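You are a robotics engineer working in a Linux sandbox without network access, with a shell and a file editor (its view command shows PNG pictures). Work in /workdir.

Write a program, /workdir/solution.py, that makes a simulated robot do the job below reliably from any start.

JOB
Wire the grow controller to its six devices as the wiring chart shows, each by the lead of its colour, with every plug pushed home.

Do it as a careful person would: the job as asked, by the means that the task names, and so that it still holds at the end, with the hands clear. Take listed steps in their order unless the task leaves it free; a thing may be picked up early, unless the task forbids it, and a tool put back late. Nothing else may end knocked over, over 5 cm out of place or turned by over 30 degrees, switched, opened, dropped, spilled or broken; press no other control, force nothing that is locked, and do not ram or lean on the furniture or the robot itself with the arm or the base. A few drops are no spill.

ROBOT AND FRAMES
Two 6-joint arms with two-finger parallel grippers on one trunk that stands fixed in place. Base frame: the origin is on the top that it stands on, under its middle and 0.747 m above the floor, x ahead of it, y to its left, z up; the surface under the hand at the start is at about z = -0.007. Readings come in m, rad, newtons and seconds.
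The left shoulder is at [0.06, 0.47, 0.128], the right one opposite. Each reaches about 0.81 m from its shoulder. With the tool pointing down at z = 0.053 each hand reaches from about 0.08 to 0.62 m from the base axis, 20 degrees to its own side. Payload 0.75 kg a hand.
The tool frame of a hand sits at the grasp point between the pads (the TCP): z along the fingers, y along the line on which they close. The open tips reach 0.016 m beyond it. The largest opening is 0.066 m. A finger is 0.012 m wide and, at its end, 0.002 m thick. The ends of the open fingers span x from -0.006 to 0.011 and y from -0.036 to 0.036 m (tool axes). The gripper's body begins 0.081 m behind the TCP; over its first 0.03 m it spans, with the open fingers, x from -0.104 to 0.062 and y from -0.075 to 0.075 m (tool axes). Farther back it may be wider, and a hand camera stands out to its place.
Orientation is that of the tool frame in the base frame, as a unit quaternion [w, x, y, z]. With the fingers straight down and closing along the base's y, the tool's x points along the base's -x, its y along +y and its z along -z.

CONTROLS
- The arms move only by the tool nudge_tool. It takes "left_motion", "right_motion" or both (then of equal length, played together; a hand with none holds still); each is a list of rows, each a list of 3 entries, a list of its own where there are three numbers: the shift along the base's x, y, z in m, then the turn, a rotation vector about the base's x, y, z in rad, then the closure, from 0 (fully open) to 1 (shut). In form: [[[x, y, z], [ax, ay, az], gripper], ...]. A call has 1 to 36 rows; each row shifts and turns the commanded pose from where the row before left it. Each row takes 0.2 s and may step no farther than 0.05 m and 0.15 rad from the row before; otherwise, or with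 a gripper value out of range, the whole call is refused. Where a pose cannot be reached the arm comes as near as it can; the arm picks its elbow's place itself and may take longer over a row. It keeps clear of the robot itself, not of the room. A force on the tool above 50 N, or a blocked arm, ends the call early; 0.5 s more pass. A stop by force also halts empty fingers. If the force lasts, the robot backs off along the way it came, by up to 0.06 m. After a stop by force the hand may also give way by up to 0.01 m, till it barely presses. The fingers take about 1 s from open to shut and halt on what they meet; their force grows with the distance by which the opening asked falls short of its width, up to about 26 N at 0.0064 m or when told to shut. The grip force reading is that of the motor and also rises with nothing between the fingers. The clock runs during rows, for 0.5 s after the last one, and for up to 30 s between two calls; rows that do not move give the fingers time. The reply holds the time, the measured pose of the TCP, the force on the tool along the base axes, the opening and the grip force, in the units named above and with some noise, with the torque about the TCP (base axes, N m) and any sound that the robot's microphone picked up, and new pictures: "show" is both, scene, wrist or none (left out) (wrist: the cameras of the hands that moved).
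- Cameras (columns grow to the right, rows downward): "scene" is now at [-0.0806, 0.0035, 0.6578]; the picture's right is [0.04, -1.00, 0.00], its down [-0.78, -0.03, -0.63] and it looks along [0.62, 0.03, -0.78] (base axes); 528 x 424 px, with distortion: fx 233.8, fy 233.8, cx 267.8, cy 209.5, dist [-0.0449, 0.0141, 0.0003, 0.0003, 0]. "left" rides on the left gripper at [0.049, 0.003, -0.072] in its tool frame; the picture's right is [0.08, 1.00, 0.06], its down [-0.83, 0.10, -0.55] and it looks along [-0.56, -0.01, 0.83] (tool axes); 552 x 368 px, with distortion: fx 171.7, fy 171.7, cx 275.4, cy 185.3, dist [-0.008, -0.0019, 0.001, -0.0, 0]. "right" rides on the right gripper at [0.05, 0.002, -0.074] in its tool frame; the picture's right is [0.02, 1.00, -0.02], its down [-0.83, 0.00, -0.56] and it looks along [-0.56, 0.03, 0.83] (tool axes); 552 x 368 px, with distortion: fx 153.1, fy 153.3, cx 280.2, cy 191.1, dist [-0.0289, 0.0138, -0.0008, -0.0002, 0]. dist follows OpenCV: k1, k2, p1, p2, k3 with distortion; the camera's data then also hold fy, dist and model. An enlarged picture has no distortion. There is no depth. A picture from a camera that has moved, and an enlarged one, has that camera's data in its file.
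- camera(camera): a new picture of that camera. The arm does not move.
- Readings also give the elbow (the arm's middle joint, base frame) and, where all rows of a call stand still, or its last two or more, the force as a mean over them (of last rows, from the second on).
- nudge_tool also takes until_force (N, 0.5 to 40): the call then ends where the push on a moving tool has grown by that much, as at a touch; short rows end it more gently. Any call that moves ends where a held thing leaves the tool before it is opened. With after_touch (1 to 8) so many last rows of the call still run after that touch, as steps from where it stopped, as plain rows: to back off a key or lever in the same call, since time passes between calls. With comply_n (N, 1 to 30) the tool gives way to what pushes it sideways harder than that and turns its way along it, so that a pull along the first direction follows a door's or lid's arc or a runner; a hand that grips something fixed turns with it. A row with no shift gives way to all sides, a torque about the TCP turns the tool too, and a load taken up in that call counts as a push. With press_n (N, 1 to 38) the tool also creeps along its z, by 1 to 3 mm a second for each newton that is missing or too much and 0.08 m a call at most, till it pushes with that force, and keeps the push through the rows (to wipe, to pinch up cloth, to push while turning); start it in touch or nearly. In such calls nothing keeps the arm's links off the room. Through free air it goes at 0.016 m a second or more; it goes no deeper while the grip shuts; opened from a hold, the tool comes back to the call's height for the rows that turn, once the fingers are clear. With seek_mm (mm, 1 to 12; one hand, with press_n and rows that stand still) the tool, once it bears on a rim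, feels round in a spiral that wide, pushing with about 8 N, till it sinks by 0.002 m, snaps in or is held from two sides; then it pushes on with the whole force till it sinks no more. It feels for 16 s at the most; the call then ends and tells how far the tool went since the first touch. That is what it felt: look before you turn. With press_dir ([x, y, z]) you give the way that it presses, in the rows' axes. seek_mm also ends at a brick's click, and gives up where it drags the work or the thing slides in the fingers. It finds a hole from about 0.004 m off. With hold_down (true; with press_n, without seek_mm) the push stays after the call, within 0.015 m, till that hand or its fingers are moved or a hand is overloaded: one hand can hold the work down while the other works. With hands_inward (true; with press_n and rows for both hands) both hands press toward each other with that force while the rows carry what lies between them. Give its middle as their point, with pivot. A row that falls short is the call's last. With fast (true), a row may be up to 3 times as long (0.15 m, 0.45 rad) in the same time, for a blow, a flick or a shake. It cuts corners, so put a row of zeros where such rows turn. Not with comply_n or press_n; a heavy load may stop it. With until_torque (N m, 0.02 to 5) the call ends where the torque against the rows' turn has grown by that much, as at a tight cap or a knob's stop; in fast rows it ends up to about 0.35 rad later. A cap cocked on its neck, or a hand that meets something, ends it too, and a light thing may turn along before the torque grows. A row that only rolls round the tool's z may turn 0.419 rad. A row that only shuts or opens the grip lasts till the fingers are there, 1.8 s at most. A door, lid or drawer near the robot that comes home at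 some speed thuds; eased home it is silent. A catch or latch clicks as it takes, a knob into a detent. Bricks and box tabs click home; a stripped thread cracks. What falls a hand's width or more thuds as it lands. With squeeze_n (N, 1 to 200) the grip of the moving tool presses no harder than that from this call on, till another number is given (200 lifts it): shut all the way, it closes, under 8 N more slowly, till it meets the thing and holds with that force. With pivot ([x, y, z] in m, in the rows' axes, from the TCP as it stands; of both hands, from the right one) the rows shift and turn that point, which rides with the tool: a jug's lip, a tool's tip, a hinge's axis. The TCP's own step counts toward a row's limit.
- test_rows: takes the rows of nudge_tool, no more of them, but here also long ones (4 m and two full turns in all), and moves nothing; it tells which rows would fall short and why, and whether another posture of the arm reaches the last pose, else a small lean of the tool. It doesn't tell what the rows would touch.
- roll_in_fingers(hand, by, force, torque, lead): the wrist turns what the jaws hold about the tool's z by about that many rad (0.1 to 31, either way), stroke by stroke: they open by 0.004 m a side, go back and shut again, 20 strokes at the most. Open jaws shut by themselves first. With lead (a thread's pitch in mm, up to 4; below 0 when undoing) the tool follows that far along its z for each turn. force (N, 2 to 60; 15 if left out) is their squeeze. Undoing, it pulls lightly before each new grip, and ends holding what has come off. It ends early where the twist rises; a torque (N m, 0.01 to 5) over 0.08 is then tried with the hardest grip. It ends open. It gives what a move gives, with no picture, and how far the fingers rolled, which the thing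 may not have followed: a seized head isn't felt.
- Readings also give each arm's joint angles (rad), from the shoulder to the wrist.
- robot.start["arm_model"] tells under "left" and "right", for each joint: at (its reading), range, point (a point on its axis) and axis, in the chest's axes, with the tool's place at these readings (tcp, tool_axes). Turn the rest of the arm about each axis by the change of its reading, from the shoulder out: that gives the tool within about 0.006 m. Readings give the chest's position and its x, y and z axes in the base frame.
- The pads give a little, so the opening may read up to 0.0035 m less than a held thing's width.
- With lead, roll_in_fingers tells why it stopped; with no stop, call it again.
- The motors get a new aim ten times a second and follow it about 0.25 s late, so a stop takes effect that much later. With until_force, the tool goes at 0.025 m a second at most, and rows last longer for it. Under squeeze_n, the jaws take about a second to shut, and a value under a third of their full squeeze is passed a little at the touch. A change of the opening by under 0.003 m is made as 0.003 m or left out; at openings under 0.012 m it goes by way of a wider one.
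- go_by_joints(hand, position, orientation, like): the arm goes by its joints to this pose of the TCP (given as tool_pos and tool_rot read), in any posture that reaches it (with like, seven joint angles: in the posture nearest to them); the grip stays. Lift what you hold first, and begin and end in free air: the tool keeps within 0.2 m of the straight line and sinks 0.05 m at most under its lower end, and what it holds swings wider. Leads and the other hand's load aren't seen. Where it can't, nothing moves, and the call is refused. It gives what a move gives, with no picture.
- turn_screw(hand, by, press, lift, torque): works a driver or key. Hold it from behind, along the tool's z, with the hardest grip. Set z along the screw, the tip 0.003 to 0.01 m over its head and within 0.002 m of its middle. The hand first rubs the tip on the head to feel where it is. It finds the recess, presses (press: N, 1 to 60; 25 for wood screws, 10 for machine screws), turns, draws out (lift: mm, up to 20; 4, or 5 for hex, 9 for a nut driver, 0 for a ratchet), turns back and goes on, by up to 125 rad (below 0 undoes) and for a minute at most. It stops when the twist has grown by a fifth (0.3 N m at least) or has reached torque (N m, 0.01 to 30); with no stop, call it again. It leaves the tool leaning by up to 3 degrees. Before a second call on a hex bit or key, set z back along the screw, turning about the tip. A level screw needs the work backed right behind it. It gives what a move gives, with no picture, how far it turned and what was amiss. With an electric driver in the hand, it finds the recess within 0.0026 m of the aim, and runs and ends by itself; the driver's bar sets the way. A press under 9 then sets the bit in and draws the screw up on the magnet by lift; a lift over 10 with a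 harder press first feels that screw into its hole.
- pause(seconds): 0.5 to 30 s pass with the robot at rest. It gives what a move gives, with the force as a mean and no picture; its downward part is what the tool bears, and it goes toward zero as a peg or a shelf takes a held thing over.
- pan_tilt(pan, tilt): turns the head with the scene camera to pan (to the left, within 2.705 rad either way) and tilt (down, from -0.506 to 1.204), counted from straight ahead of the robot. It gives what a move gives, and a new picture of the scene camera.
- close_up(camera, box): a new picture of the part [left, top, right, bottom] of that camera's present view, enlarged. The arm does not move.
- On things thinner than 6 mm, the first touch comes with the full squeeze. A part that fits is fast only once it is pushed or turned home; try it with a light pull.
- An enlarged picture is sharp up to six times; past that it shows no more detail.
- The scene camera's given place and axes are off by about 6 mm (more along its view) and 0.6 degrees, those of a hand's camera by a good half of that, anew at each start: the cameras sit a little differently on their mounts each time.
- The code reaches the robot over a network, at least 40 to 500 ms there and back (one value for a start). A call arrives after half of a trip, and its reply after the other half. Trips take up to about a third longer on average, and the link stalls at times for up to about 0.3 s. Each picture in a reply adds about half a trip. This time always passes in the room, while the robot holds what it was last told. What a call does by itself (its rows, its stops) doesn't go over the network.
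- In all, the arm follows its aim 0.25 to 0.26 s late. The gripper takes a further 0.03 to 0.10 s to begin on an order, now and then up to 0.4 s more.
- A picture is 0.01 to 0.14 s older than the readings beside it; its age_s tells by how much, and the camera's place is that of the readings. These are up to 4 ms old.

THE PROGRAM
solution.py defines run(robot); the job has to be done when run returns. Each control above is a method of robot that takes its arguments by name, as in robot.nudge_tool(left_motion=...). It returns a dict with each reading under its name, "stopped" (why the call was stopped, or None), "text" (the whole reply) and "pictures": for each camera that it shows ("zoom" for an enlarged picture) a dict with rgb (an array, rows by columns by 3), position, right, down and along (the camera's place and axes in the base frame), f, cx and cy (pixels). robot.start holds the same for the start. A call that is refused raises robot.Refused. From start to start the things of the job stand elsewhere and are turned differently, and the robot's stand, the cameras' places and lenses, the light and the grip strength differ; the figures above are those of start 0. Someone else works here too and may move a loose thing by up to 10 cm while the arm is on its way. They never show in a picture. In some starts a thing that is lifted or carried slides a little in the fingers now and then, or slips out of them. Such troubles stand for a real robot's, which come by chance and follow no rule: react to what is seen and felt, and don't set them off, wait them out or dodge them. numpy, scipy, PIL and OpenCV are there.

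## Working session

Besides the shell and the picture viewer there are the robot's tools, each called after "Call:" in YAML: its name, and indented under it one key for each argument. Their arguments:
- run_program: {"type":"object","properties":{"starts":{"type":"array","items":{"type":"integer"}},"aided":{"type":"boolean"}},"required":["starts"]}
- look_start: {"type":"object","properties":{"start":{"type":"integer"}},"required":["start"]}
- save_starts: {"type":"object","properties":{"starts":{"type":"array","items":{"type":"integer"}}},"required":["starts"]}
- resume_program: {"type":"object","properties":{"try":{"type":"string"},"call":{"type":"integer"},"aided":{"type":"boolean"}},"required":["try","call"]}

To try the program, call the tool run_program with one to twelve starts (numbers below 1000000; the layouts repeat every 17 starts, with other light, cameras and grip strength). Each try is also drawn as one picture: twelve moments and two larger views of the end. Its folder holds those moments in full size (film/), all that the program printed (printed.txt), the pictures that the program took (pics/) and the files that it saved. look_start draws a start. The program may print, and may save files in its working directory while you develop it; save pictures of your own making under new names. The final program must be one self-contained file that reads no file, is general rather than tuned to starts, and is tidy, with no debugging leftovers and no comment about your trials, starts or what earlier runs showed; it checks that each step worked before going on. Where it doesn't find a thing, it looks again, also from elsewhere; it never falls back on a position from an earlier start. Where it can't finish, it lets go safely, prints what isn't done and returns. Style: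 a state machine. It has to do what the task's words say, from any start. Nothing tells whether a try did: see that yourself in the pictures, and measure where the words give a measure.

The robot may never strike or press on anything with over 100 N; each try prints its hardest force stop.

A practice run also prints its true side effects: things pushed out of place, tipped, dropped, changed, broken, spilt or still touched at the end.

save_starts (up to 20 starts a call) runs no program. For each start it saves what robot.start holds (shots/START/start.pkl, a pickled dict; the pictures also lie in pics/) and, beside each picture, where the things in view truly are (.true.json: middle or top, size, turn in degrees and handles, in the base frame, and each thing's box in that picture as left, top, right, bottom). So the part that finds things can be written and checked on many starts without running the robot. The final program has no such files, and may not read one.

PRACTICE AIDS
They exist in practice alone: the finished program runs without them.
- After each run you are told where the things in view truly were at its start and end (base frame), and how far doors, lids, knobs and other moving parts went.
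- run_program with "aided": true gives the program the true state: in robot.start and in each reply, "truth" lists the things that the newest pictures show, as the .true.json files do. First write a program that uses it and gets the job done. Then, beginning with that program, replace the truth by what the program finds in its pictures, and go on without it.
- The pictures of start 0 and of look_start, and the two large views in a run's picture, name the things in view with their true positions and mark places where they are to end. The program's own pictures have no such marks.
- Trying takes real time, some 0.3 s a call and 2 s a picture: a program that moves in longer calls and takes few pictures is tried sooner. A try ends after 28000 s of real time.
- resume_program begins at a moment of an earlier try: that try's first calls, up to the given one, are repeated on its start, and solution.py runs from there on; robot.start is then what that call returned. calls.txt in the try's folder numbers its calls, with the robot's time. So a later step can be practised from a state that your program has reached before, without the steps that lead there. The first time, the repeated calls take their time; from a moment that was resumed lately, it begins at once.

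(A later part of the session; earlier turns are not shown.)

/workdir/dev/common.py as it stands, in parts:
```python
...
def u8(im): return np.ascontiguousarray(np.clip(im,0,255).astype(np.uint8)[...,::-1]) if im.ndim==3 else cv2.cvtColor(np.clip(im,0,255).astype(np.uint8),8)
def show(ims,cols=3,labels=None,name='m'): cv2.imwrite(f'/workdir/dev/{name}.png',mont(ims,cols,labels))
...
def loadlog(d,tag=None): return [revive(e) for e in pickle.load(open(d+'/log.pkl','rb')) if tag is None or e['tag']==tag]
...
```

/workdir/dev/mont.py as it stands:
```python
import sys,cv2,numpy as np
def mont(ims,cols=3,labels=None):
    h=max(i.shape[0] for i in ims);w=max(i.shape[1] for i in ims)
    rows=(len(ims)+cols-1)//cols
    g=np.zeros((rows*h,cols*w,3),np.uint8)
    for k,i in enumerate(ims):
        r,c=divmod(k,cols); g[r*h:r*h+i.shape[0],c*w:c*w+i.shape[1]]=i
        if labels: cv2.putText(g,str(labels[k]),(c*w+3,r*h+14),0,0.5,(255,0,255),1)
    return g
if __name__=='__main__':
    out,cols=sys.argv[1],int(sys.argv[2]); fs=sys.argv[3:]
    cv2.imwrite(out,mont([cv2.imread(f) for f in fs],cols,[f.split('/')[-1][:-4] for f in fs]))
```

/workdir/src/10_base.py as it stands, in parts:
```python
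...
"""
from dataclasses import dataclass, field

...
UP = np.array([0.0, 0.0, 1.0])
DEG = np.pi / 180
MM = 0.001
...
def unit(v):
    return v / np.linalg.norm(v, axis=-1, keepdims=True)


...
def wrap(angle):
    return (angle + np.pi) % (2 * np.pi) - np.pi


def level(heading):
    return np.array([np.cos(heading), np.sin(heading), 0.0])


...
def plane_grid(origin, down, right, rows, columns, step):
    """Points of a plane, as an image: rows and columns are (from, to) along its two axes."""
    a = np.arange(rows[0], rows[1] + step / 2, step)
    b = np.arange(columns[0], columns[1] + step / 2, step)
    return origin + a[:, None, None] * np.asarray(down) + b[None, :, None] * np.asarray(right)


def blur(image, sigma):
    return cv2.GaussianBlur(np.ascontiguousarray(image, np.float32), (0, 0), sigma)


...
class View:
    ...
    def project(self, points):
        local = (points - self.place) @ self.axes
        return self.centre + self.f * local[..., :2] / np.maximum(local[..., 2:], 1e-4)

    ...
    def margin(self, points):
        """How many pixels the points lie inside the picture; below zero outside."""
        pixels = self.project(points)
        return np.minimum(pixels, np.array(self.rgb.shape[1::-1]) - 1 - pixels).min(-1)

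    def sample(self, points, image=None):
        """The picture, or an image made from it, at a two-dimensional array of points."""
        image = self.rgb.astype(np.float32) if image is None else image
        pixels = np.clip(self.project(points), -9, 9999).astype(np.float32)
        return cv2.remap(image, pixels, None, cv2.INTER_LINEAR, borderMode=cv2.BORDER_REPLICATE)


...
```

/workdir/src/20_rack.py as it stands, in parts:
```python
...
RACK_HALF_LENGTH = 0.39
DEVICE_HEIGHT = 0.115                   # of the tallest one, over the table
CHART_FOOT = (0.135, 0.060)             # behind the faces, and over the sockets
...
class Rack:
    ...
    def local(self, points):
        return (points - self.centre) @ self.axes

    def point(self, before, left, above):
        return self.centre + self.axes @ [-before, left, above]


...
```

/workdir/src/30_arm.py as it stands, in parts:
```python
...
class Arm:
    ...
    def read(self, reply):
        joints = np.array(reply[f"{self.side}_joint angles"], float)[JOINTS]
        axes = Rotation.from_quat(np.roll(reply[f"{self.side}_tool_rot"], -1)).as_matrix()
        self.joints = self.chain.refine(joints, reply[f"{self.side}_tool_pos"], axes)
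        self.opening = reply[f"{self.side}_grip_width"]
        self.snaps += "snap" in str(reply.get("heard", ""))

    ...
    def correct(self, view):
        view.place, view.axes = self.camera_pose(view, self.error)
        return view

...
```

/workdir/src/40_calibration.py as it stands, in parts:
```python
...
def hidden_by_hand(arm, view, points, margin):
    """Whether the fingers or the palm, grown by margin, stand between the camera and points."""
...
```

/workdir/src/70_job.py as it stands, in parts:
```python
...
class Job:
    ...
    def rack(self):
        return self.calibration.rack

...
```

View /workdir/dev/m.png

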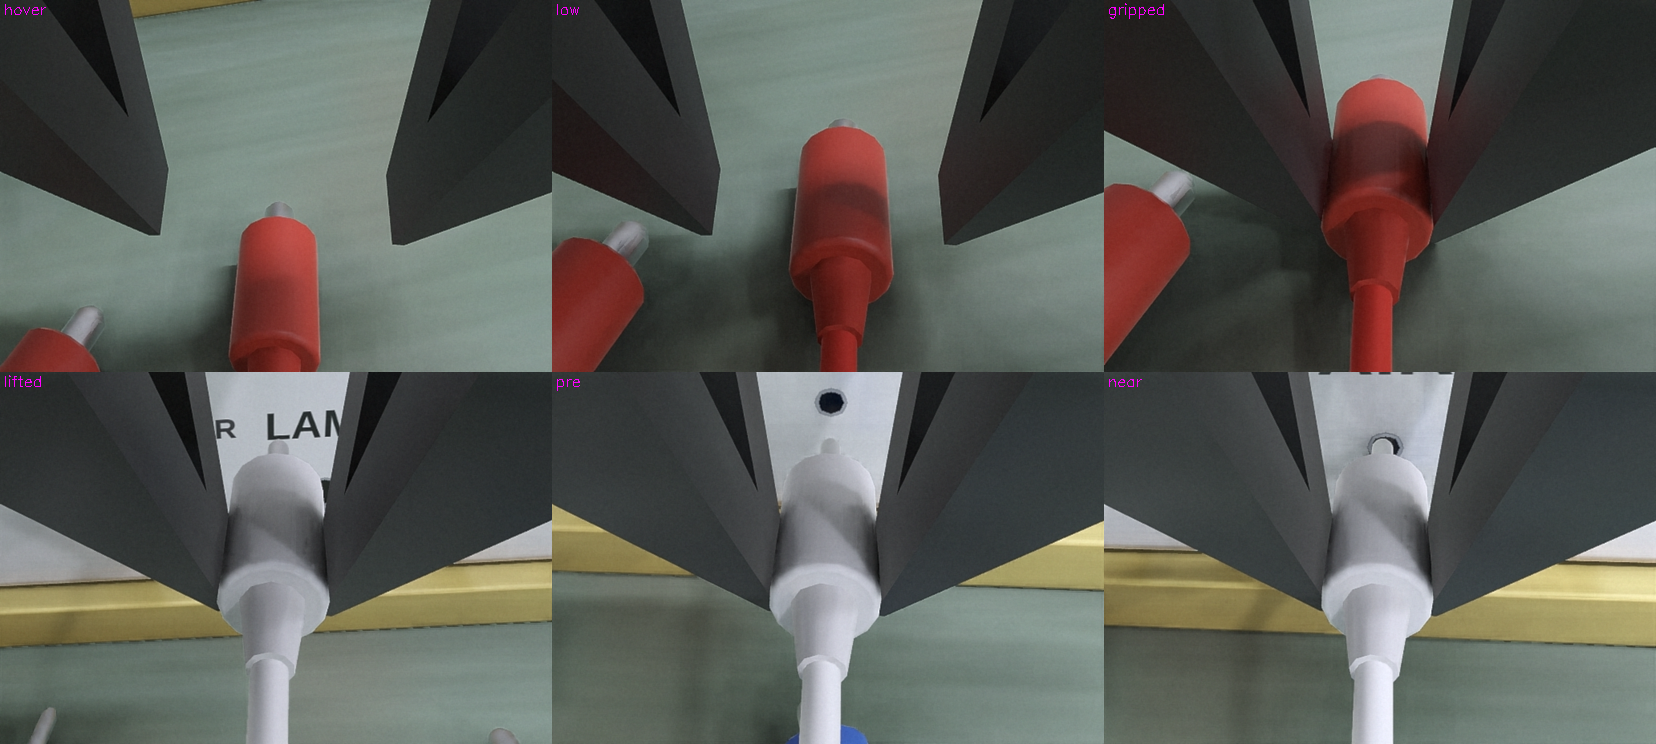

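```bash
cd /workdir/dev && cat plot.py && cat > t_col.py <<'E'
from common import *
S=(18,19,20,21,22,23,25,28,29,30,31,32)
C={'red':(0,0,255),'yel':(0,200,220),'blu':(255,0,0),'whi':(180,180,180),'bla':(0,0,0),'gre':(0,160,0),'tab':(200,255,150),'ctl':(255,0,255)}
def ch(rgb):
    l=np.log(rgb+8.);return np.stack([l[...,0]-l[...,1],l[...,2]-l[...,1],l.mean(-1)],-1)
P=[np.full((560,560,3),255,np.uint8) for _ in range(6)]
def dot(k,p,c):
    for q in p.reshape(-1,3):
        cv2.circle(P[k],(int(240+q[0]*170),int(300-q[1]*170)),1,c,-1)
        cv2.circle(P[k+3],(int(240+(q[0]+q[1])*170),int(280-q[2]*170)),1,c,-1)
for s in S:
    e=loadlog(f'/workdir/runs/013_start{s}','cal')[0];cal=e['cal'];rack=cal.rack
    W={}
    for eye,v,so,_ in cal.sightings:
        if 2 in so and 3 in so:
            pts=(rack.sockets[1:4]+rack.sockets[2:5])/2-.004*UP
            W.setdefault(getattr(eye,'side','head'),[]).append(ch(np.median(eye.correct(v).sample(pts[None]),axis=(0,1))))
    out=[]
    for side,v,T in [('head',v,e['truth']) for v in e['views']]+[(h['side'],h['view'],[h['aim']]) for h in loadlog(f'/workdir/runs/013_start{s}','hover')]:
        im=blur(v.rgb,1.2)
        if side=='head': g=plane_grid(rack.point(0,0,-.04),-rack.inward,rack.left,(.05,.2),(-.35,.35),.02)
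        else: c=np.array(T[0]['centre']);h=(T[0]['yaw']+90)*DEG;g=plane_grid(c,level(h),level(h+np.pi/2),(-.04,.01),(-.05,.05),.012)
        tab=ch(v.sample(g,im))[v.margin(g)>2];t0=np.median(tab,0);w=np.median(W[side],0)
        if side not in [o[0] for o in out]: out.append((side,np.round(w[:2],2),np.round(t0[:2]-w[:2],2)))
        items=[('tab',tab[np.linalg.norm(tab[:,:2]-t0[:2],axis=1)<.3])]
        for t in T:
            c=np.array(t['centre']);h=(t['yaw']+90)*DEG
            if v.margin(c)>10: items.append((t['name'][:3],ch(v.sample(plane_grid(c,level(h),level(h+np.pi/2),(-.006,.003),(-.003,.003),.003),im))))
        for n,p in items:
            if side=='head': dot(0,p-t0,C[n])
            else: dot(1,p-t0,C[n])
            dot(2,p-[*w[:2],t0[2]],C[n])
    print(s,*[x for o in out for x in o])
show(P,3,['head/table','wrist/table','all/white']*2)
E
python t_col.py
```

```text
import cv2,numpy as np
COL=[(200,0,0),(0,140,0),(0,0,220),(0,140,200),(160,0,160),(100,100,100)]
def plot(series,title='',w=500,h=280):
    im=np.full((h,w,3),255,np.uint8)
    X=np.concatenate([s[0] for s in series]);Y=np.concatenate([s[1] for s in series])
    x0,x1,y0,y1=X.min(),X.max()+1e-9,Y.min(),Y.max()+1e-9
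    for t in np.linspace(0,1,5):
        y=int(h-20-t*(h-40));cv2.line(im,(45,y),(w-10,y),(225,225,225));cv2.putText(im,'%.3g'%(y0+t*(y1-y0)),(0,y+3),0,0.35,(0,0,0))
        x=int(45+t*(w-55));cv2.line(im,(x,20),(x,h-20),(225,225,225));cv2.putText(im,'%.3g'%(x0+t*(x1-x0)),(x-15,h-5),0,0.35,(0,0,0))
    for k,(x,y) in enumerate(series):
        P=np.c_[45+(np.array(x)-x0)/(x1-x0)*(w-55),h-20-(np.array(y)-y0)/(y1-y0)*(h-40)].astype(np.int32)
        cv2.polylines(im,[P],False,COL[k%6],1,cv2.LINE_AA)
        for p in P:cv2.circle(im,tuple(map(int,p)),2,COL[k%6],-1)
    cv2.putText(im,title,(50,13),0,0.45,(0,0,0));return im
18 head [-0.05  0.07] [-0.05 -0.01] left [-0.07  0.06] [-0.04 -0.02] right [-0.07  0.05] [-0.08 -0.  ]
19 head [-0.11 -0.02] [-0.14 -0.11] left [-0.08 -0.02] [-0.09 -0.12] right [-0.01 -0.06] [-0.13 -0.08]
20 head [-0.  0.] [-0.09 -0.04] left [-0.04 -0.01] [-0.09 -0.07] right [-0.04  0.01] [-0.13 -0.04]
21 head [-0.02 -0.09] [-0.09 -0.05] left [-0.01 -0.06] [-0.1  -0.07] right [ 0.01 -0.05] [-0.11 -0.08]
22 head [-0.04 -0.1 ] [-0.08 -0.08] left [-0.07 -0.06] [-0.07 -0.11] right [-0.1  -0.04] [-0.09 -0.09]
23 head [-0.05  0.01] [-0.12 -0.03] left [-0.01 -0.  ] [-0.13 -0.05] right [-0.01  0.  ] [-0.17 -0.03]
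25 head [-0.02 -0.04] [-0.11 -0.11] left [-0.01 -0.06] [-0.12 -0.12] right [ 0.02 -0.05] [-0.15 -0.1 ]
28 head [ 0.   -0.08] [-0.11 -0.08] left [ 0.   -0.08] [-0.12 -0.1 ] right [ 0.02 -0.1 ] [-0.14 -0.07]
29 head [-0.06 -0.06] [-0.12 -0.12] left [-0.05 -0.08] [-0.14 -0.15] right [-0.06 -0.07] [-0.17 -0.12]
30 head [-0.08  0.04] [-0.08 -0.03] left [-0.07  0.04] [-0.07 -0.05] right [-0.08  0.05] [-0.11 -0.03]
31 head [-0.03 -0.09] [-0.07 -0.05] left [-0.07 -0.09] [-0.06 -0.06] right [-0.07 -0.07] [-0.1  -0.02]
32 head [-0.01  0.07] [-0.13 -0.11] left [-0.01  0.04] [-0.14 -0.13] right [-0.04  0.05] [-0.17 -0.12]
```

View /workdir/dev/m.png

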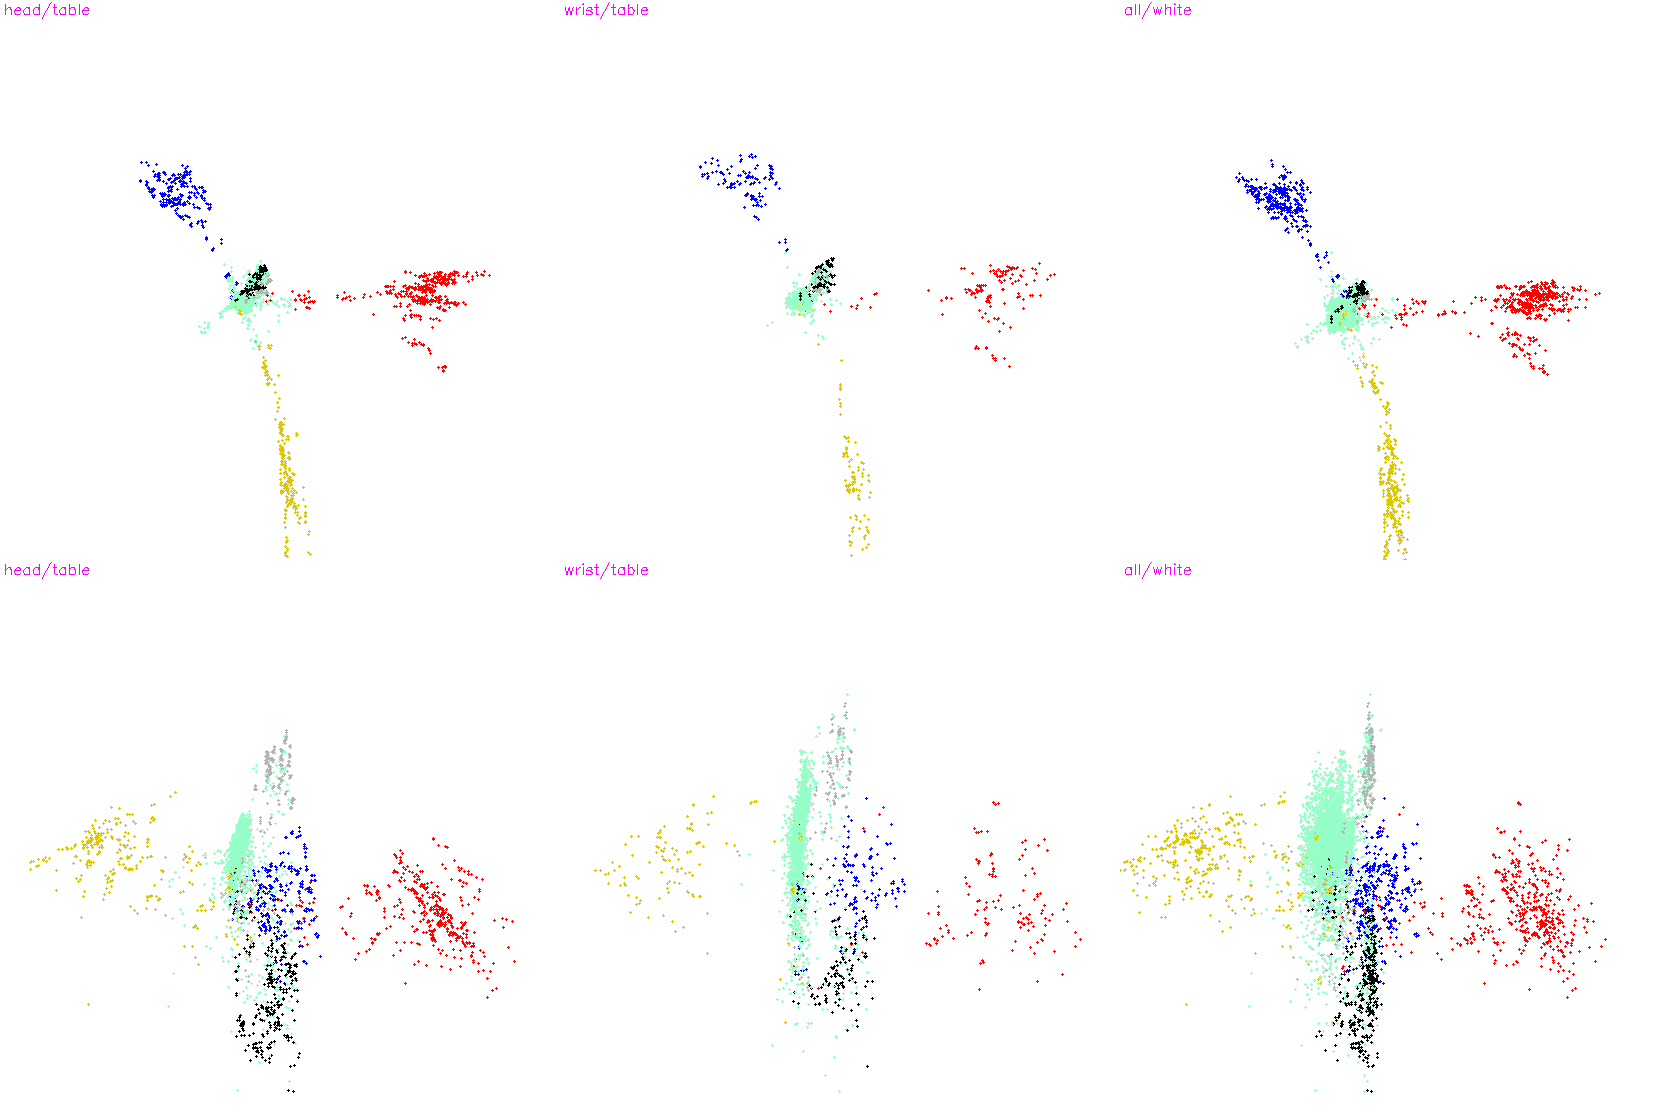

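```bash
cd /workdir
cat > src/50_plugs.py <<'E'
# ---------------------------------------------------------------- plugs and leads in pictures

# A plug's measures, for a rack whose ports are NOMINAL_PITCH apart; they grow with the rack.
NOMINAL_PITCH = 0.032
BODY_RADIUS, BODY_HALF = 0.007, 0.012
RELIEF_END = 0.022                      # behind the body's middle
PIN_LENGTHS = (0.016, 0.011)            # thin, thick
HUES = {"red": (1.1, 0.0), "blue": (-0.35, 0.68), "yellow": (0.27, -1.0), "green": (-0.45, -0.4)}

# Points of a plug's outline: how far along it, how far from its axis, the angle round the
# axis from the line of sight, and the end of the body that they belong to.
OUTLINE = np.array(
    [(along, BODY_RADIUS, side, 0) for side in (-np.pi / 2, np.pi / 2)
     for along in np.linspace(-0.85, 0.9, 9) * BODY_HALF]
    + [(-RELIEF_END + ahead, 0.003 + 0.13 * ahead, side, 0) for side in (-np.pi / 2, np.pi / 2)
       for ahead in np.linspace(0.0005, 0.0065, 5)]
    + [(BODY_HALF, BODY_RADIUS, angle, 1) for angle in np.linspace(-1.2, 1.2, 12)]
    + [(-BODY_HALF, BODY_RADIUS, side * angle, -1) for side in (-1, 1)
       for angle in np.linspace(0.7, 1.3, 4)])


@dataclass
class Plug:
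    """The middle of a plug's body and the direction of its pin; or arrays of guesses at them."""

    colour: str
    scale: float
    middle: np.ndarray
    axis: np.ndarray
    score: float = 0.0

    @property
    def heading(self):
        return np.arctan2(self.axis[1], self.axis[0])

    def along(self, distance):
        return self.middle + distance * self.scale * self.axis

    def outline(self, eye, grow):
        """Its outline as seen from eye, grown by a margin."""
        middle, axis = self.middle.reshape(-1, 1, 3), self.axis.reshape(-1, 1, 3)
        along, radius, angle, end = OUTLINE.T[..., None]
        ahead = ((eye - middle) * axis).sum(-1, keepdims=True)
        toward = unit(eye - middle - ahead * axis)
        spoke = (np.sin(angle) * np.cross(axis, toward)
                 - np.sign(end * ahead) * np.cos(angle) * toward)
        return middle + (self.scale * along + grow * end) * axis + (self.scale * radius + grow) * spoke


def ramp(value, low, high):
    return np.clip((value - low) / (high - low), 0, 1)


def paint_maps(view, table):
    """For each lead's colour, how surely each pixel has it. table: points of bare table, mostly."""
    logs = np.log(blur(view.rgb, 0.8) + 8)
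    tones = np.dstack([logs[..., ::2] - logs[..., 1:2], logs.mean(2)])
    tones -= np.median(view.sample(table[None], tones)[0], axis=0)
    hue, light = tones[..., :2], tones[..., 2]
    maps = {}
    for colour, pure in HUES.items():
        share = hue @ pure / np.dot(pure, pure)
        aside = np.abs(hue @ [pure[1], -pure[0]]) / np.dot(pure, pure)
        maps[colour] = ramp(share - aside, 0.15, 0.55)
    pixel = np.median(np.linalg.norm(table - view.place, axis=1)) / view.f
    coarse = cv2.resize(light, None, fx=pixel / 0.003, fy=pixel / 0.003, interpolation=cv2.INTER_AREA)
    light = light - cv2.resize(ndimage.median_filter(coarse, 17), light.shape[::-1])
    neutral = ramp(np.linalg.norm(hue - 0.1, axis=2), 0.35, 0.2)
    maps["white"] = neutral * ramp(light, -0.3, 0.0) * ramp(hue.sum(2) + light, 0.1, 0.4)
    maps["black"] = neutral * ramp(light, 0.0, -0.2) * ramp(2 * hue.sum(2) - light, 0.2, 0.65)
    return {colour: image.astype(np.float32) for colour, image in maps.items()}


def find_plugs(view, paint, blank, spots):
    """Plugs like blank that lie level with their middles among spots, the likeliest first."""
    pixel = np.linalg.norm(spots.mean(0) - view.place) / view.f
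    thick = ndimage.map_coordinates(blur(paint, 2.5 * MM / pixel), view.project(spots).T[::-1], order=1)
    spots = spots[np.argsort(-thick)[:min(900, np.sum(thick > 0.7))]]
    if not len(spots):
        return []
    axes = np.array([level(heading) for heading in np.arange(0, 360, 12) * DEG])
    guesses = replace(blank, middle=np.repeat(spots, len(axes), 0), axis=np.tile(axes, (len(spots), 1)))
    inside, outside = (view.sample(guesses.outline(view.place, grow), paint) for grow in (-0.002, 0.002))
    scores = (inside * (1 - outside)).mean(1)
    plugs = []
    while scores.max() > 0.4:
        best = scores.argmax()
        plugs.append(replace(blank, middle=guesses.middle[best], axis=guesses.axis[best], score=scores[best]))
        scores[np.linalg.norm(guesses.middle - plugs[-1].middle, axis=1) < 0.012] = 0
    return plugs


def fit_plug(view, paint, plug, doubt):
    """The plug moved to where its outline fits the view.

    doubt: how far it may be off along its axis, sideways and upward, and in yaw and pitch.
    """
    side = unit(np.cross(UP, plug.axis))
    frame = np.array([plug.axis, side, np.cross(plug.axis, side)])
    pixel = np.linalg.norm(plug.middle - view.place) / view.f
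    layers = np.dstack([paint, np.log(view.rgb + 8.0)])
    draws = np.random.default_rng(0).normal(size=(500, 5))
    mean, spread = np.zeros(5), np.eye(5)
    for gap in np.geomspace(1.2 * MM, max(0.15 * MM, pixel), 9):
        steps = mean + draws @ spread.T
        moves = steps * doubt
        guesses = replace(plug, middle=plug.middle + moves[:, :3] @ frame,
                          axis=unit(plug.axis + moves[:, 3:] @ frame[1:]))
        image = blur(layers, 0.7 * gap / pixel)
        rise = np.subtract(*(view.sample(guesses.outline(view.place, grow), image) for grow in (-gap, gap)))
        scores = (rise[..., 0] + np.tanh(3 * np.linalg.norm(rise[..., 1:], axis=2))).mean(1) / 2
        best = np.argsort(0.004 * (steps ** 2).sum(1) - scores)[:40]
        spread = np.linalg.cholesky(2 * np.cov(steps[best].T) + 1e-6 * np.eye(5))
        mean = steps[best].mean(0)
    return replace(plug, middle=guesses.middle[best].mean(0), axis=unit(guesses.axis[best].mean(0)),
                   score=scores[best[0]])


E
sed -i 's/from dataclasses import dataclass, field/from dataclasses import dataclass, replace/; s/DEVICE_HEIGHT = 0.115 /DEVICE_HEIGHT = 0.121 /' src/10_base.py src/20_rack.py
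cat > dev/t_hov.py <<'E'
from common import *
ims=[];lab=[];R=[]
for s in sys.argv[1:]:
    cal=loadlog(f'/workdir/runs/013_start{s}','cal')[0]['cal'];rack=cal.rack;sc=rack.pitch/NOMINAL_PITCH
    for e in loadlog(f'/workdir/runs/013_start{s}','hover'):
        v=e['view'];t=e['aim'];c=np.array(t['centre']);col=t['name'].split()[0];arm=cal.eyes[1 if e['side']=='left' else 2]
        g=plane_grid(c,[1,0,0],[0,1,0],(-.05,.05),(-.05,.05),.002).reshape(-1,3)
        g=g[(v.margin(g)>0)&~hidden_by_hand(arm,v,g,.002)&(rack.local(g)[:,0]<-.015)]
        t0=time.time();P=paint_maps(v,g);ps=find_plugs(v,P[col],Plug(col,sc,None,None),g)
        im=u8(v.rgb);im2=u8(P[col]*255)
        txt=''
        for p in ps:
            q=fit_plug(v,P[col],p,[.003,.003,.0003,.2,.05]);txt+=' %.2f/%.2f'%(p.score,q.score)
            for x in v.project(q.outline(v.place,0))[0]: cv2.circle(im,tuple(int(k*16) for k in x),20,(255,0,255),-1,cv2.LINE_AA,4)
        k=int(v.project(c)[0]);k=np.clip(k,140,552-140)
        ims+=[cv2.resize(x[:,k-140:k+140][::-1,::-1],None,fx=.74,fy=.74,interpolation=cv2.INTER_AREA) for x in(im,im2)];lab+=[s,txt]
print(time.time()-t0)
show(ims,8,lab)
E
cd dev && python t_hov.py 19 21 25 18
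```

```text
0.3497166633605957
```

View /workdir/dev/m.png

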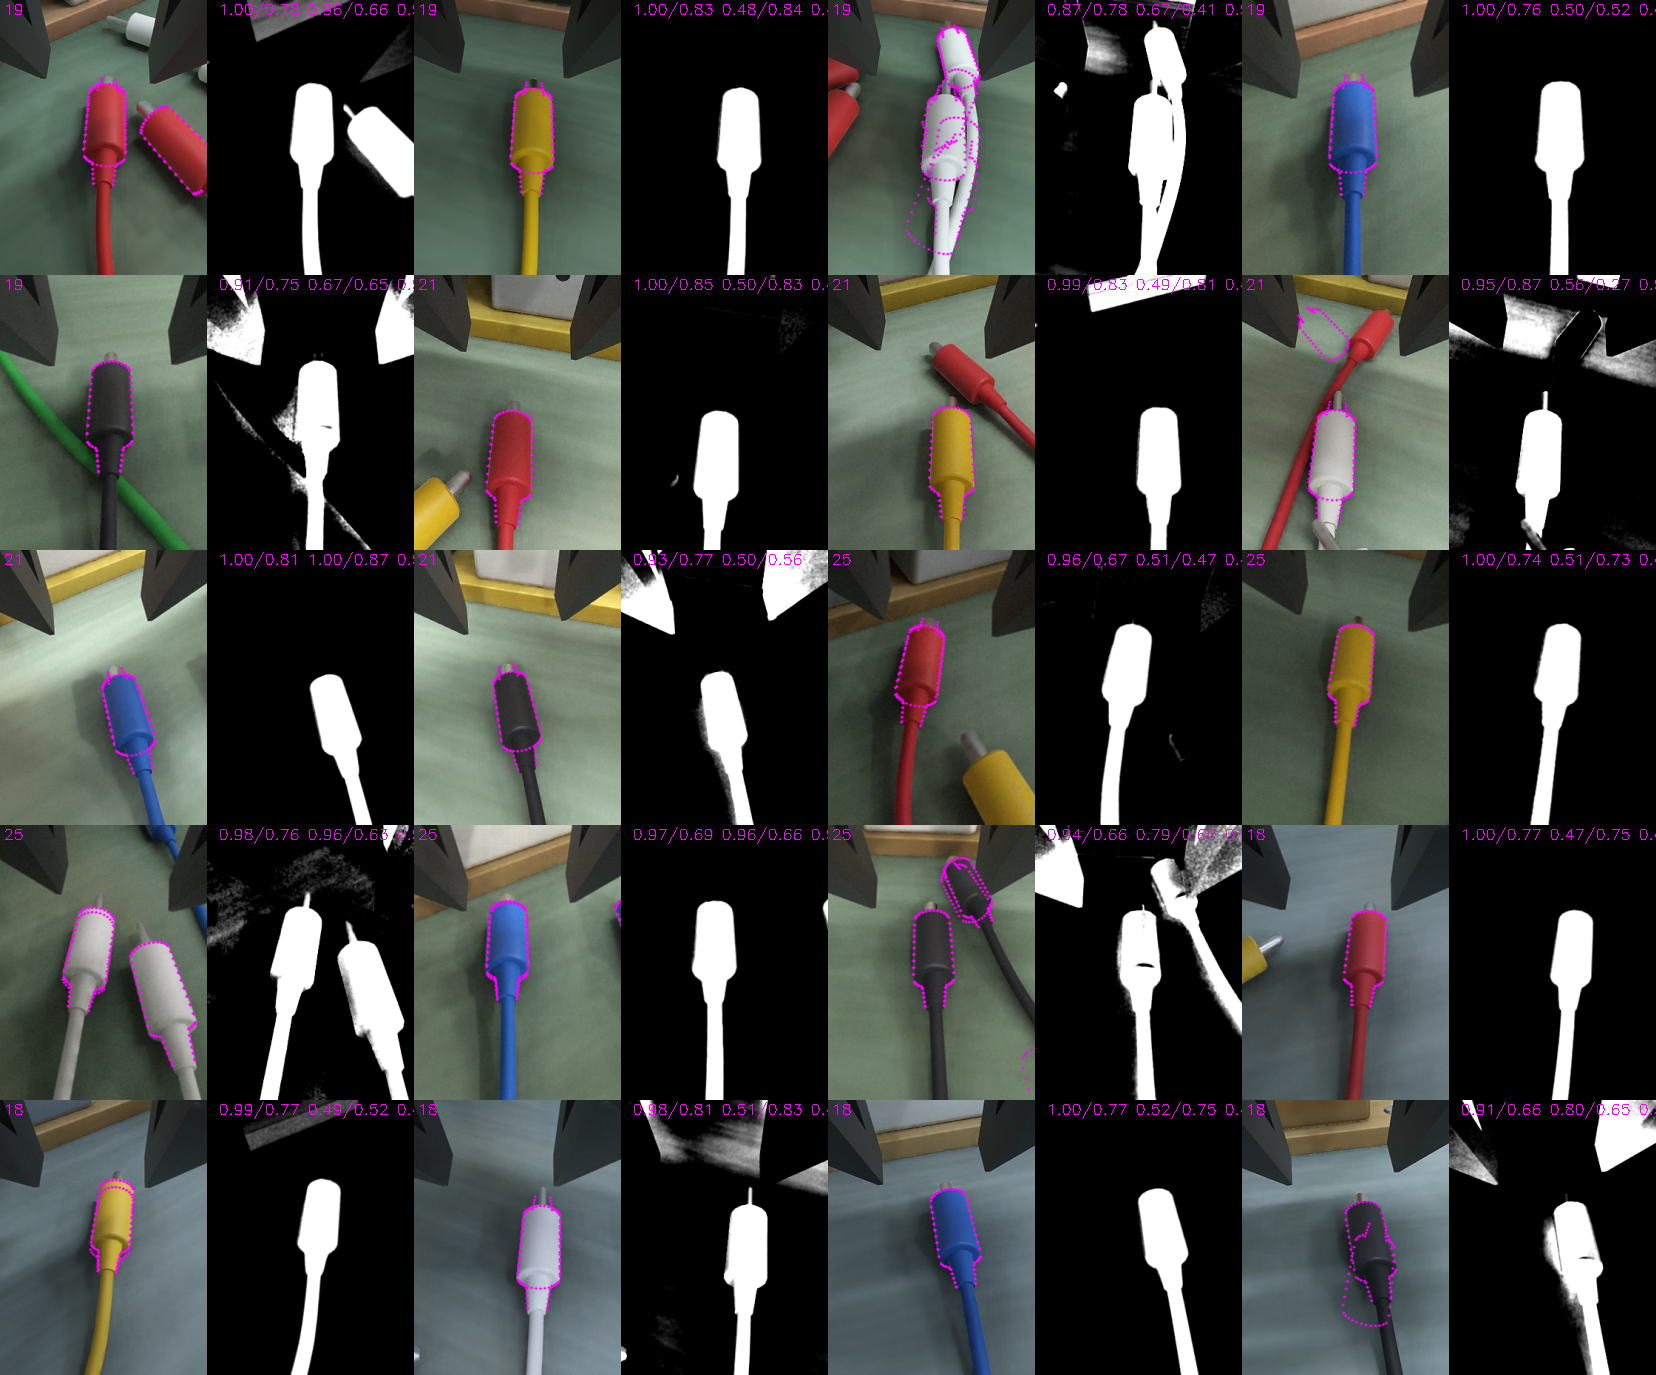

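```bash
cd /workdir && python - <<'E'
import re
s=open('src/50_plugs.py').read()
s=s.replace("""    while scores.max() > 0.4:""","""    while scores.max() > 0.55:""")
s=s.replace("""        scores[np.linalg.norm(guesses.middle - plugs[-1].middle, axis=1) < 0.012] = 0""","""        for along in (-0.012, 0.0, 0.012):
            scores[np.linalg.norm(guesses.middle - plugs[-1].along(along), axis=1) < 0.011] = 0""")
open('src/50_plugs.py','w').write(s)
E
cat > dev/t_dim.py <<'E'
from common import *
# unrolled average of sideways-seen and rear-seen plugs: edge offsets per outline point
off=[];ims=[];D=[]
for s in (18,19,20,21,22,23,25,28,29,30,31,32):
    cal=loadlog(f'/workdir/runs/013_start{s}','cal')[0]['cal'];rack=cal.rack;sc=rack.pitch/NOMINAL_PITCH
    for e in loadlog(f'/workdir/runs/013_start{s}','hover'):
        v=e['view'];t=e['aim'];c=np.array(t['centre']);col=t['name'].split()[0];arm=cal.eyes[1 if e['side']=='left' else 2]
        g=plane_grid(c,[1,0,0],[0,1,0],(-.06,.06),(-.06,.06),.002).reshape(-1,3)
        g=g[(v.margin(g)>0)&~hidden_by_hand(arm,v,g,.002)&(rack.local(g)[:,0]<-.015)]
        P=paint_maps(v,g)
        ps=find_plugs(v,P[col],Plug(col,sc,None,None),g);p=min(ps,key=lambda p:np.linalg.norm(p.middle-c))
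        q=fit_plug(v,P[col],p,[.003,.003,.00001,.2,.0001])
        D.append([col=='white',*((q.middle-c)@np.c_[q.axis,np.cross(UP,q.axis)]/MM),wrap(q.heading-(t['yaw']+90)*DEG)/DEG])
        if col in HUES:
            G=np.linspace(-.0015,.0015,61);im=np.log(v.rgb+8.).astype(np.float32)
            pr=np.array([v.sample(q.outline(v.place,x),im)[0] for x in G]);gr=np.linalg.norm(ndimage.gaussian_filter1d(pr,2,axis=0,order=1),axis=2)
            off.append(G[gr.argmax(0)]/MM/sc)
off=np.array(off);print(np.median(off,0));print(off.std(0))
D=np.array(D);print(D[D[:,0]==0].mean(0),D[D[:,0]==0].std(0),D[D[:,0]==1].mean(0))
for s in (18,20,22,25,29,32):
    e=loadlog(f'/workdir/runs/013_start{s}','cal')[0];sc=e['cal'].rack.pitch/NOMINAL_PITCH
    for t in e['truth']:
        c=np.array(t['centre']);v=max(e['views'],key=lambda v:v.margin(c));a=level((t['yaw']+90)*DEG);col=t['name'].split()[0]
        if abs(unit(c-v.place)@a)<(.3 if col=='white' else .12):
            g=plane_grid(c,[1,0,0],[0,1,0],(-.06,.06),(-.06,.06),.002).reshape(-1,3);P=paint_maps(v,g[v.margin(g)>0])
            q=fit_plug(v,P[col],Plug(col,sc,c,a),[.003,.003,.00001,.2,.0001]);side=unit(np.cross(q.axis,c-v.place))
            im=u8(v.sample(plane_grid(q.middle,side*sc,q.axis*sc,(-.01,.01),(-.03,.03),.00012)))
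            for x in range(-30,31,2): cv2.line(im,(int((x+30)/.12),0),(int((x+30)/.12),25 if x%10==0 else 12),(0,0,0))
            ims.append(im)
show(ims,3)
E
cd dev && python t_dim.py
```

```text
[ 0.3   0.32  0.35  0.35  0.36  0.35  0.32  0.21  0.2   0.1   0.11  0.15  0.05  0.1   0.05  0.    0.   -0.11  0.    0.05  0.1   0.05  0.2   0.    0.    0.05  0.05  0.05  0.25  0.25  0.27  0.27  0.3
  0.27  0.27  0.26  0.26  0.25  0.16  0.1   0.27  0.32  0.26  0.2   0.27  0.21  0.11  0.  ]
[0.22 0.19 0.21 0.2  0.22 0.21 0.23 0.26 0.31 0.24 0.18 0.18 0.19 0.18 0.22 0.22 0.24 0.2  0.25 0.24 0.25 0.28 0.46 0.22 0.16 0.16 0.14 0.33 0.25 0.18 0.18 0.17 0.16 0.18 0.19 0.17 0.14 0.15 0.15
 0.15 0.42 0.28 0.29 0.27 0.28 0.22 0.21 0.2 ]
[ 0.    1.76 -0.2  -0.07] [0.   6.46 3.81 0.75] [ 1.   -0.5   0.59 -0.82]
```

View /workdir/dev/m.png

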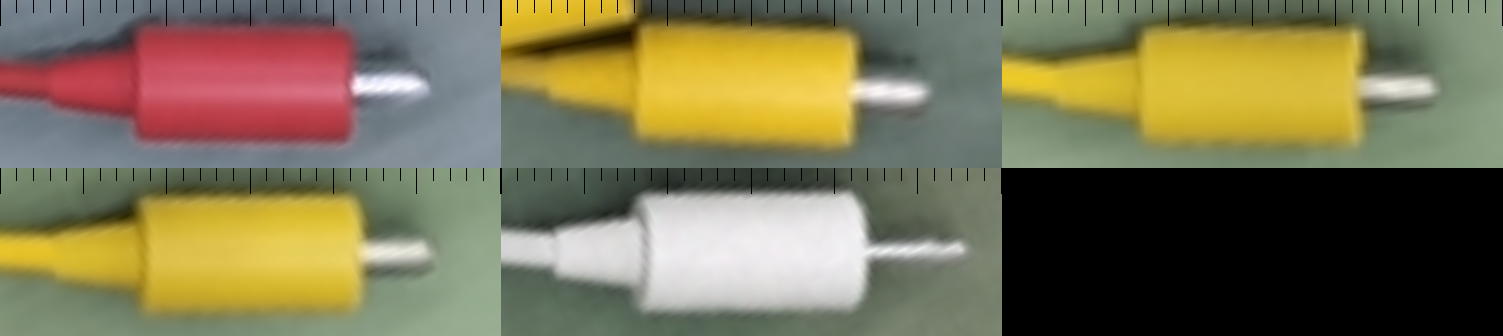

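```bash
cd /workdir && python - <<'E'
s=open('src/50_plugs.py').read()
s=s.replace("0.007, 0.012\n","0.007, 0.013\n").replace("RELIEF_END = 0.022","RELIEF_END = 0.023").replace("(0.016, 0.011)","(0.014, 0.009)")
s=s.replace("np.linspace(-0.85, 0.9, 9)","np.linspace(-0.85, 0.85, 9)")
s=s.replace("[(BODY_HALF, BODY_RADIUS, angle, 1)","[(0.97 * BODY_HALF, 0.98 * BODY_RADIUS, angle, 1)").replace("[(-BODY_HALF, BODY_RADIUS, side * angle, -1)","[(-0.97 * BODY_HALF, 0.98 * BODY_RADIUS, side * angle, -1)")
open('src/50_plugs.py','w').write(s)
s=open('dev/t_dim.py').read()
s=s[:s.index("for s in (18,20,22")].replace("im=np.log(v.rgb+8.)","im=(v.rgb+8.)").replace("        if col in HUES:","        if np.abs(D[-1][1:]).max()>4: print(s,col,D.pop(),[p.score for p in ps]);ims+=[u8(v.rgb),u8(255*P[col])];continue\n        if col in HUES:")+"show(ims,2)"
open('dev/t_dim.py','w').write(s)
E
cd dev && python t_dim.py
```

```text
18 red [False, np.float64(7.088640867127049), np.float64(-7.172457449818096), np.float64(-1.7043031038613317)] [np.float32(1.0)]
18 yellow [False, np.float64(10.399850455749478), np.float64(-2.9020774908299485), np.float64(-1.5721976858872677)] [np.float32(0.99460346)]
18 white [True, np.float64(-2.279158712006349), np.float64(-8.537289124337574), np.float64(-1.2161955406952558)] [np.float32(0.96138763), np.float32(0.8868677)]
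18 blue [False, np.float64(2.8060343000794634), np.float64(-8.564957935615654), np.float64(-0.8785179853524401)] [np.float32(1.0)]
18 black [False, np.float64(-2.846486100769098), np.float64(-8.157327911819506), np.float64(-0.5082899545035907)] [np.float32(0.9217856), np.float32(0.800009)]
19 red [False, np.float64(6.750175347968132), np.float64(-0.7892736434643277), np.float64(-0.22326852454176752)] [np.float32(1.0), np.float32(0.9561348)]
19 yellow [False, np.float64(4.531573463934598), np.float64(-5.411695047514883), np.float64(-0.4603889887944816)] [np.float32(0.9740698)]
19 white [True, np.float64(1.617100842261099), np.float64(-4.647446143588065), np.float64(-0.565244790022571)] [np.float32(0.86416405), np.float32(0.678665)]
19 blue [False, np.float64(5.291488377136002), np.float64(-2.5821816106280466), np.float64(-0.370359389287982)] [np.float32(1.0)]
20 red [False, np.float64(10.680639198413626), np.float64(-1.1160185462201486), np.float64(-1.0848264735533795)] [np.float32(0.9997592), np.float32(0.9755688)]
20 white [True, np.float64(6.957743308197358), np.float64(1.7311367822360755), np.float64(-1.1075360316140619)] [np.float32(0.9344294), np.float32(0.9053414)]
20 blue [False, np.float64(4.8330709827606775), np.float64(-2.4720744945142146), np.float64(-0.4737082517455101)] [np.float32(0.9330024), np.float32(0.83285624)]
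21 red [False, np.float64(-14.786512767493683), np.float64(1.3191070714718334), np.float64(1.1243508391864327)] [np.float32(1.0)]
21 yellow [False, np.float64(-12.39223446312602), np.float64(-7.042448514142847), np.float64(0.697378312212149)] [np.float32(0.9913941)]
21 white [True, np.float64(-14.386603565675712), np.float64(2.7022053808448487), np.float64(0.7855346270045773)] [np.float32(0.92235994), np.float32(0.5827534), np.float32(0.5823713)]
21 blue [False, np.float64(-11.773961950635728), np.float64(-6.101082690313091), np.float64(1.2366367423913391)] [np.float32(1.0), np.float32(1.0)]
21 black [False, np.float64(-8.719401422827067), np.float64(2.108990479696232), np.float64(1.1117372986401972)] [np.float32(0.95013857)]
22 red [False, np.float64(5.776520388682019), np.float64(1.66052745379434), np.float64(0.6005296466416953)] [np.float32(1.0), np.float32(0.63235563)]
22 white [True, np.float64(2.828809243374973), np.float64(7.426114109996045), np.float64(1.6650403416173771)] [np.float32(0.9786493), np.float32(0.8325327), np.float32(0.5623093)]
22 blue [False, np.float64(8.8617504684975), np.float64(5.831740231840321), np.float64(1.0245719853829336)] [np.float32(0.9992749)]
22 black [False, np.float64(2.4880466303977093), np.float64(9.72237528780417), np.float64(1.6575162718240177)] [np.float32(0.9471197), np.float32(0.7652038)]
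23 blue [False, np.float64(4.439346935342142), np.float64(-0.9775900638192168), np.float64(-0.6328109792834261)] [np.float32(0.9900255), np.float32(0.9885573)]
23 black [False, np.float64(4.9969357084887305), np.float64(-1.3024004240853766), np.float64(1.1745525581420684)] [np.float32(0.88244563)]
25 red [False, np.float64(8.972029813148112), np.float64(4.512126306476507), np.float64(-0.09928111177675279)] [np.float32(0.99725705)]
25 yellow [False, np.float64(10.432947694760342), np.float64(-1.6419697427722493), np.float64(-0.5005216646603773)] [np.float32(0.9985494)]
25 white [True, np.float64(5.306392116542027), np.float64(5.0775227168642525), np.float64(-0.3137395391525989)] [np.float32(0.9772446), np.float32(0.96633196)]
25 blue [False, np.float64(10.673483908732049), np.float64(3.024058422336959), np.float64(-0.6481831210256285)] [np.float32(0.97290224), np.float32(0.9483053)]
25 black [False, np.float64(6.299383950947515), np.float64(-0.9334374337277402), np.float64(-0.5212985865767852)] [np.float32(0.9582389), np.float32(0.8350952)]
29 red [False, np.float64(5.072712233985207), np.float64(-0.1519042395365185), np.float64(0.05130170524126045)] [np.float32(0.9999102), np.float32(0.60702926)]
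29 yellow [False, np.float64(4.289018151223687), np.float64(-0.35985585584937413), np.float64(-0.32376611233593044)] [np.float32(1.0)]
29 blue [False, np.float64(4.78377103297727), np.float64(0.7328930729874086), np.float64(0.329367555674017)] [np.float32(1.0), np.float32(0.9827315)]
29 black [False, np.float64(4.590040926321179), np.float64(1.3609325262674974), np.float64(0.5739962692780636)] [np.float32(0.7939765), np.float32(0.706081)]
30 red [False, np.float64(-6.526472860485104), np.float64(1.3864939521215496), np.float64(0.6027403386304336)] [np.float32(1.0), np.float32(0.998799)]
30 yellow [False, np.float64(-3.153396318591856), np.float64(5.347800431579824), np.float64(0.3642532362037414)] [np.float32(1.0)]
30 white [True, np.float64(-6.706134275248421), np.float64(3.8153988407036965), np.float64(0.15278682729790938)] [np.float32(0.91384315), np.float32(0.8247795)]
30 blue [False, np.float64(-5.058129541143616), np.float64(-1.0818726002539467), np.float64(-0.31174336100639355)] [np.float32(1.0)]
30 black [False, np.float64(-4.5547949467374345), np.float64(-0.5355899231784217), np.float64(-0.2132442995309405)] [np.float32(0.8808572), np.float32(0.6555912)]
31 red [False, np.float64(-6.833740911541232), np.float64(-2.558162396138492), np.float64(-0.036203131913552684)] [np.float32(1.0), np.float32(0.9983639)]
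31 yellow [False, np.float64(-3.3616821971058113), np.float64(6.431226770937166), np.float64(0.3777943852916884)] [np.float32(1.0)]
31 blue [False, np.float64(-6.726841555137405), np.float64(1.344188293448115), np.float64(-0.43066893965105907)] [np.float32(1.0), np.float32(0.997727)]
31 black [False, np.float64(-5.524329707580518), np.float64(4.821480035056214), np.float64(0.05732168779656669)] [np.float32(0.9700659)]
32 red [False, np.float64(7.674431162593093), np.float64(1.7325539659497358), np.float64(0.051217861445322165)] [np.float32(1.0)]
32 yellow [False, np.float64(5.380657828277989), np.float64(4.841774211079955), np.float64(-0.3289149411414079)] [np.float32(0.9997067), np.float32(0.7297876)]
32 white [True, np.float64(4.752479312543788), np.float64(3.8183828002922175), np.float64(0.35797072279707276)] [np.float32(0.96431303), np.float32(0.62524)]
32 blue [False, np.float64(5.894663128810109), np.float64(-2.5891573193768105), np.float64(-0.20864355652525518)] [np.float32(1.0)]
32 black [False, np.float64(5.8990799385793515), np.float64(4.432512343228834), np.float64(0.28388773189250965)] [np.float32(0.8466082), np.float32(0.7770694)]
[ 0.28  0.3   0.31  0.26  0.29  0.32  0.29  0.32  0.23  0.13  0.16  0.16  0.16  0.15  0.16  0.11  0.13  0.13 -0.16 -0.08 -0.08 -0.03 -0.03 -0.13 -0.13 -0.11 -0.11 -0.11  0.26  0.13  0.21  0.11  0.15
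  0.05  0.1   0.1   0.08  0.08  0.05  0.1   0.    0.05  0.03  0.05 -0.03 -0.05 -0.03 -0.08]
[0.09 0.09 0.06 0.09 0.09 0.08 0.09 0.12 0.24 0.09 0.05 0.06 0.03 0.06 0.11 0.13 0.11 0.17 0.11 0.08 0.05 0.07 0.09 0.07 0.08 0.05 0.05 0.07 0.11 0.1  0.09 0.08 0.11 0.13 0.09 0.1  0.1  0.07 0.06
 0.09 0.13 0.09 0.1  0.1  0.16 0.5  0.05 0.05]
[ 0.    1.32 -0.48 -0.38] [0.   2.23 1.31 0.46] [ 1.    1.15 -0.12 -0.47]
```

View /workdir/dev/m.png

```text
read_image /workdir/dev/m.png failed: ret.returncode=1, ret.stderr=b'convert: the picture is 1104x17112 pixels; each side may be at most 4096\n'
```

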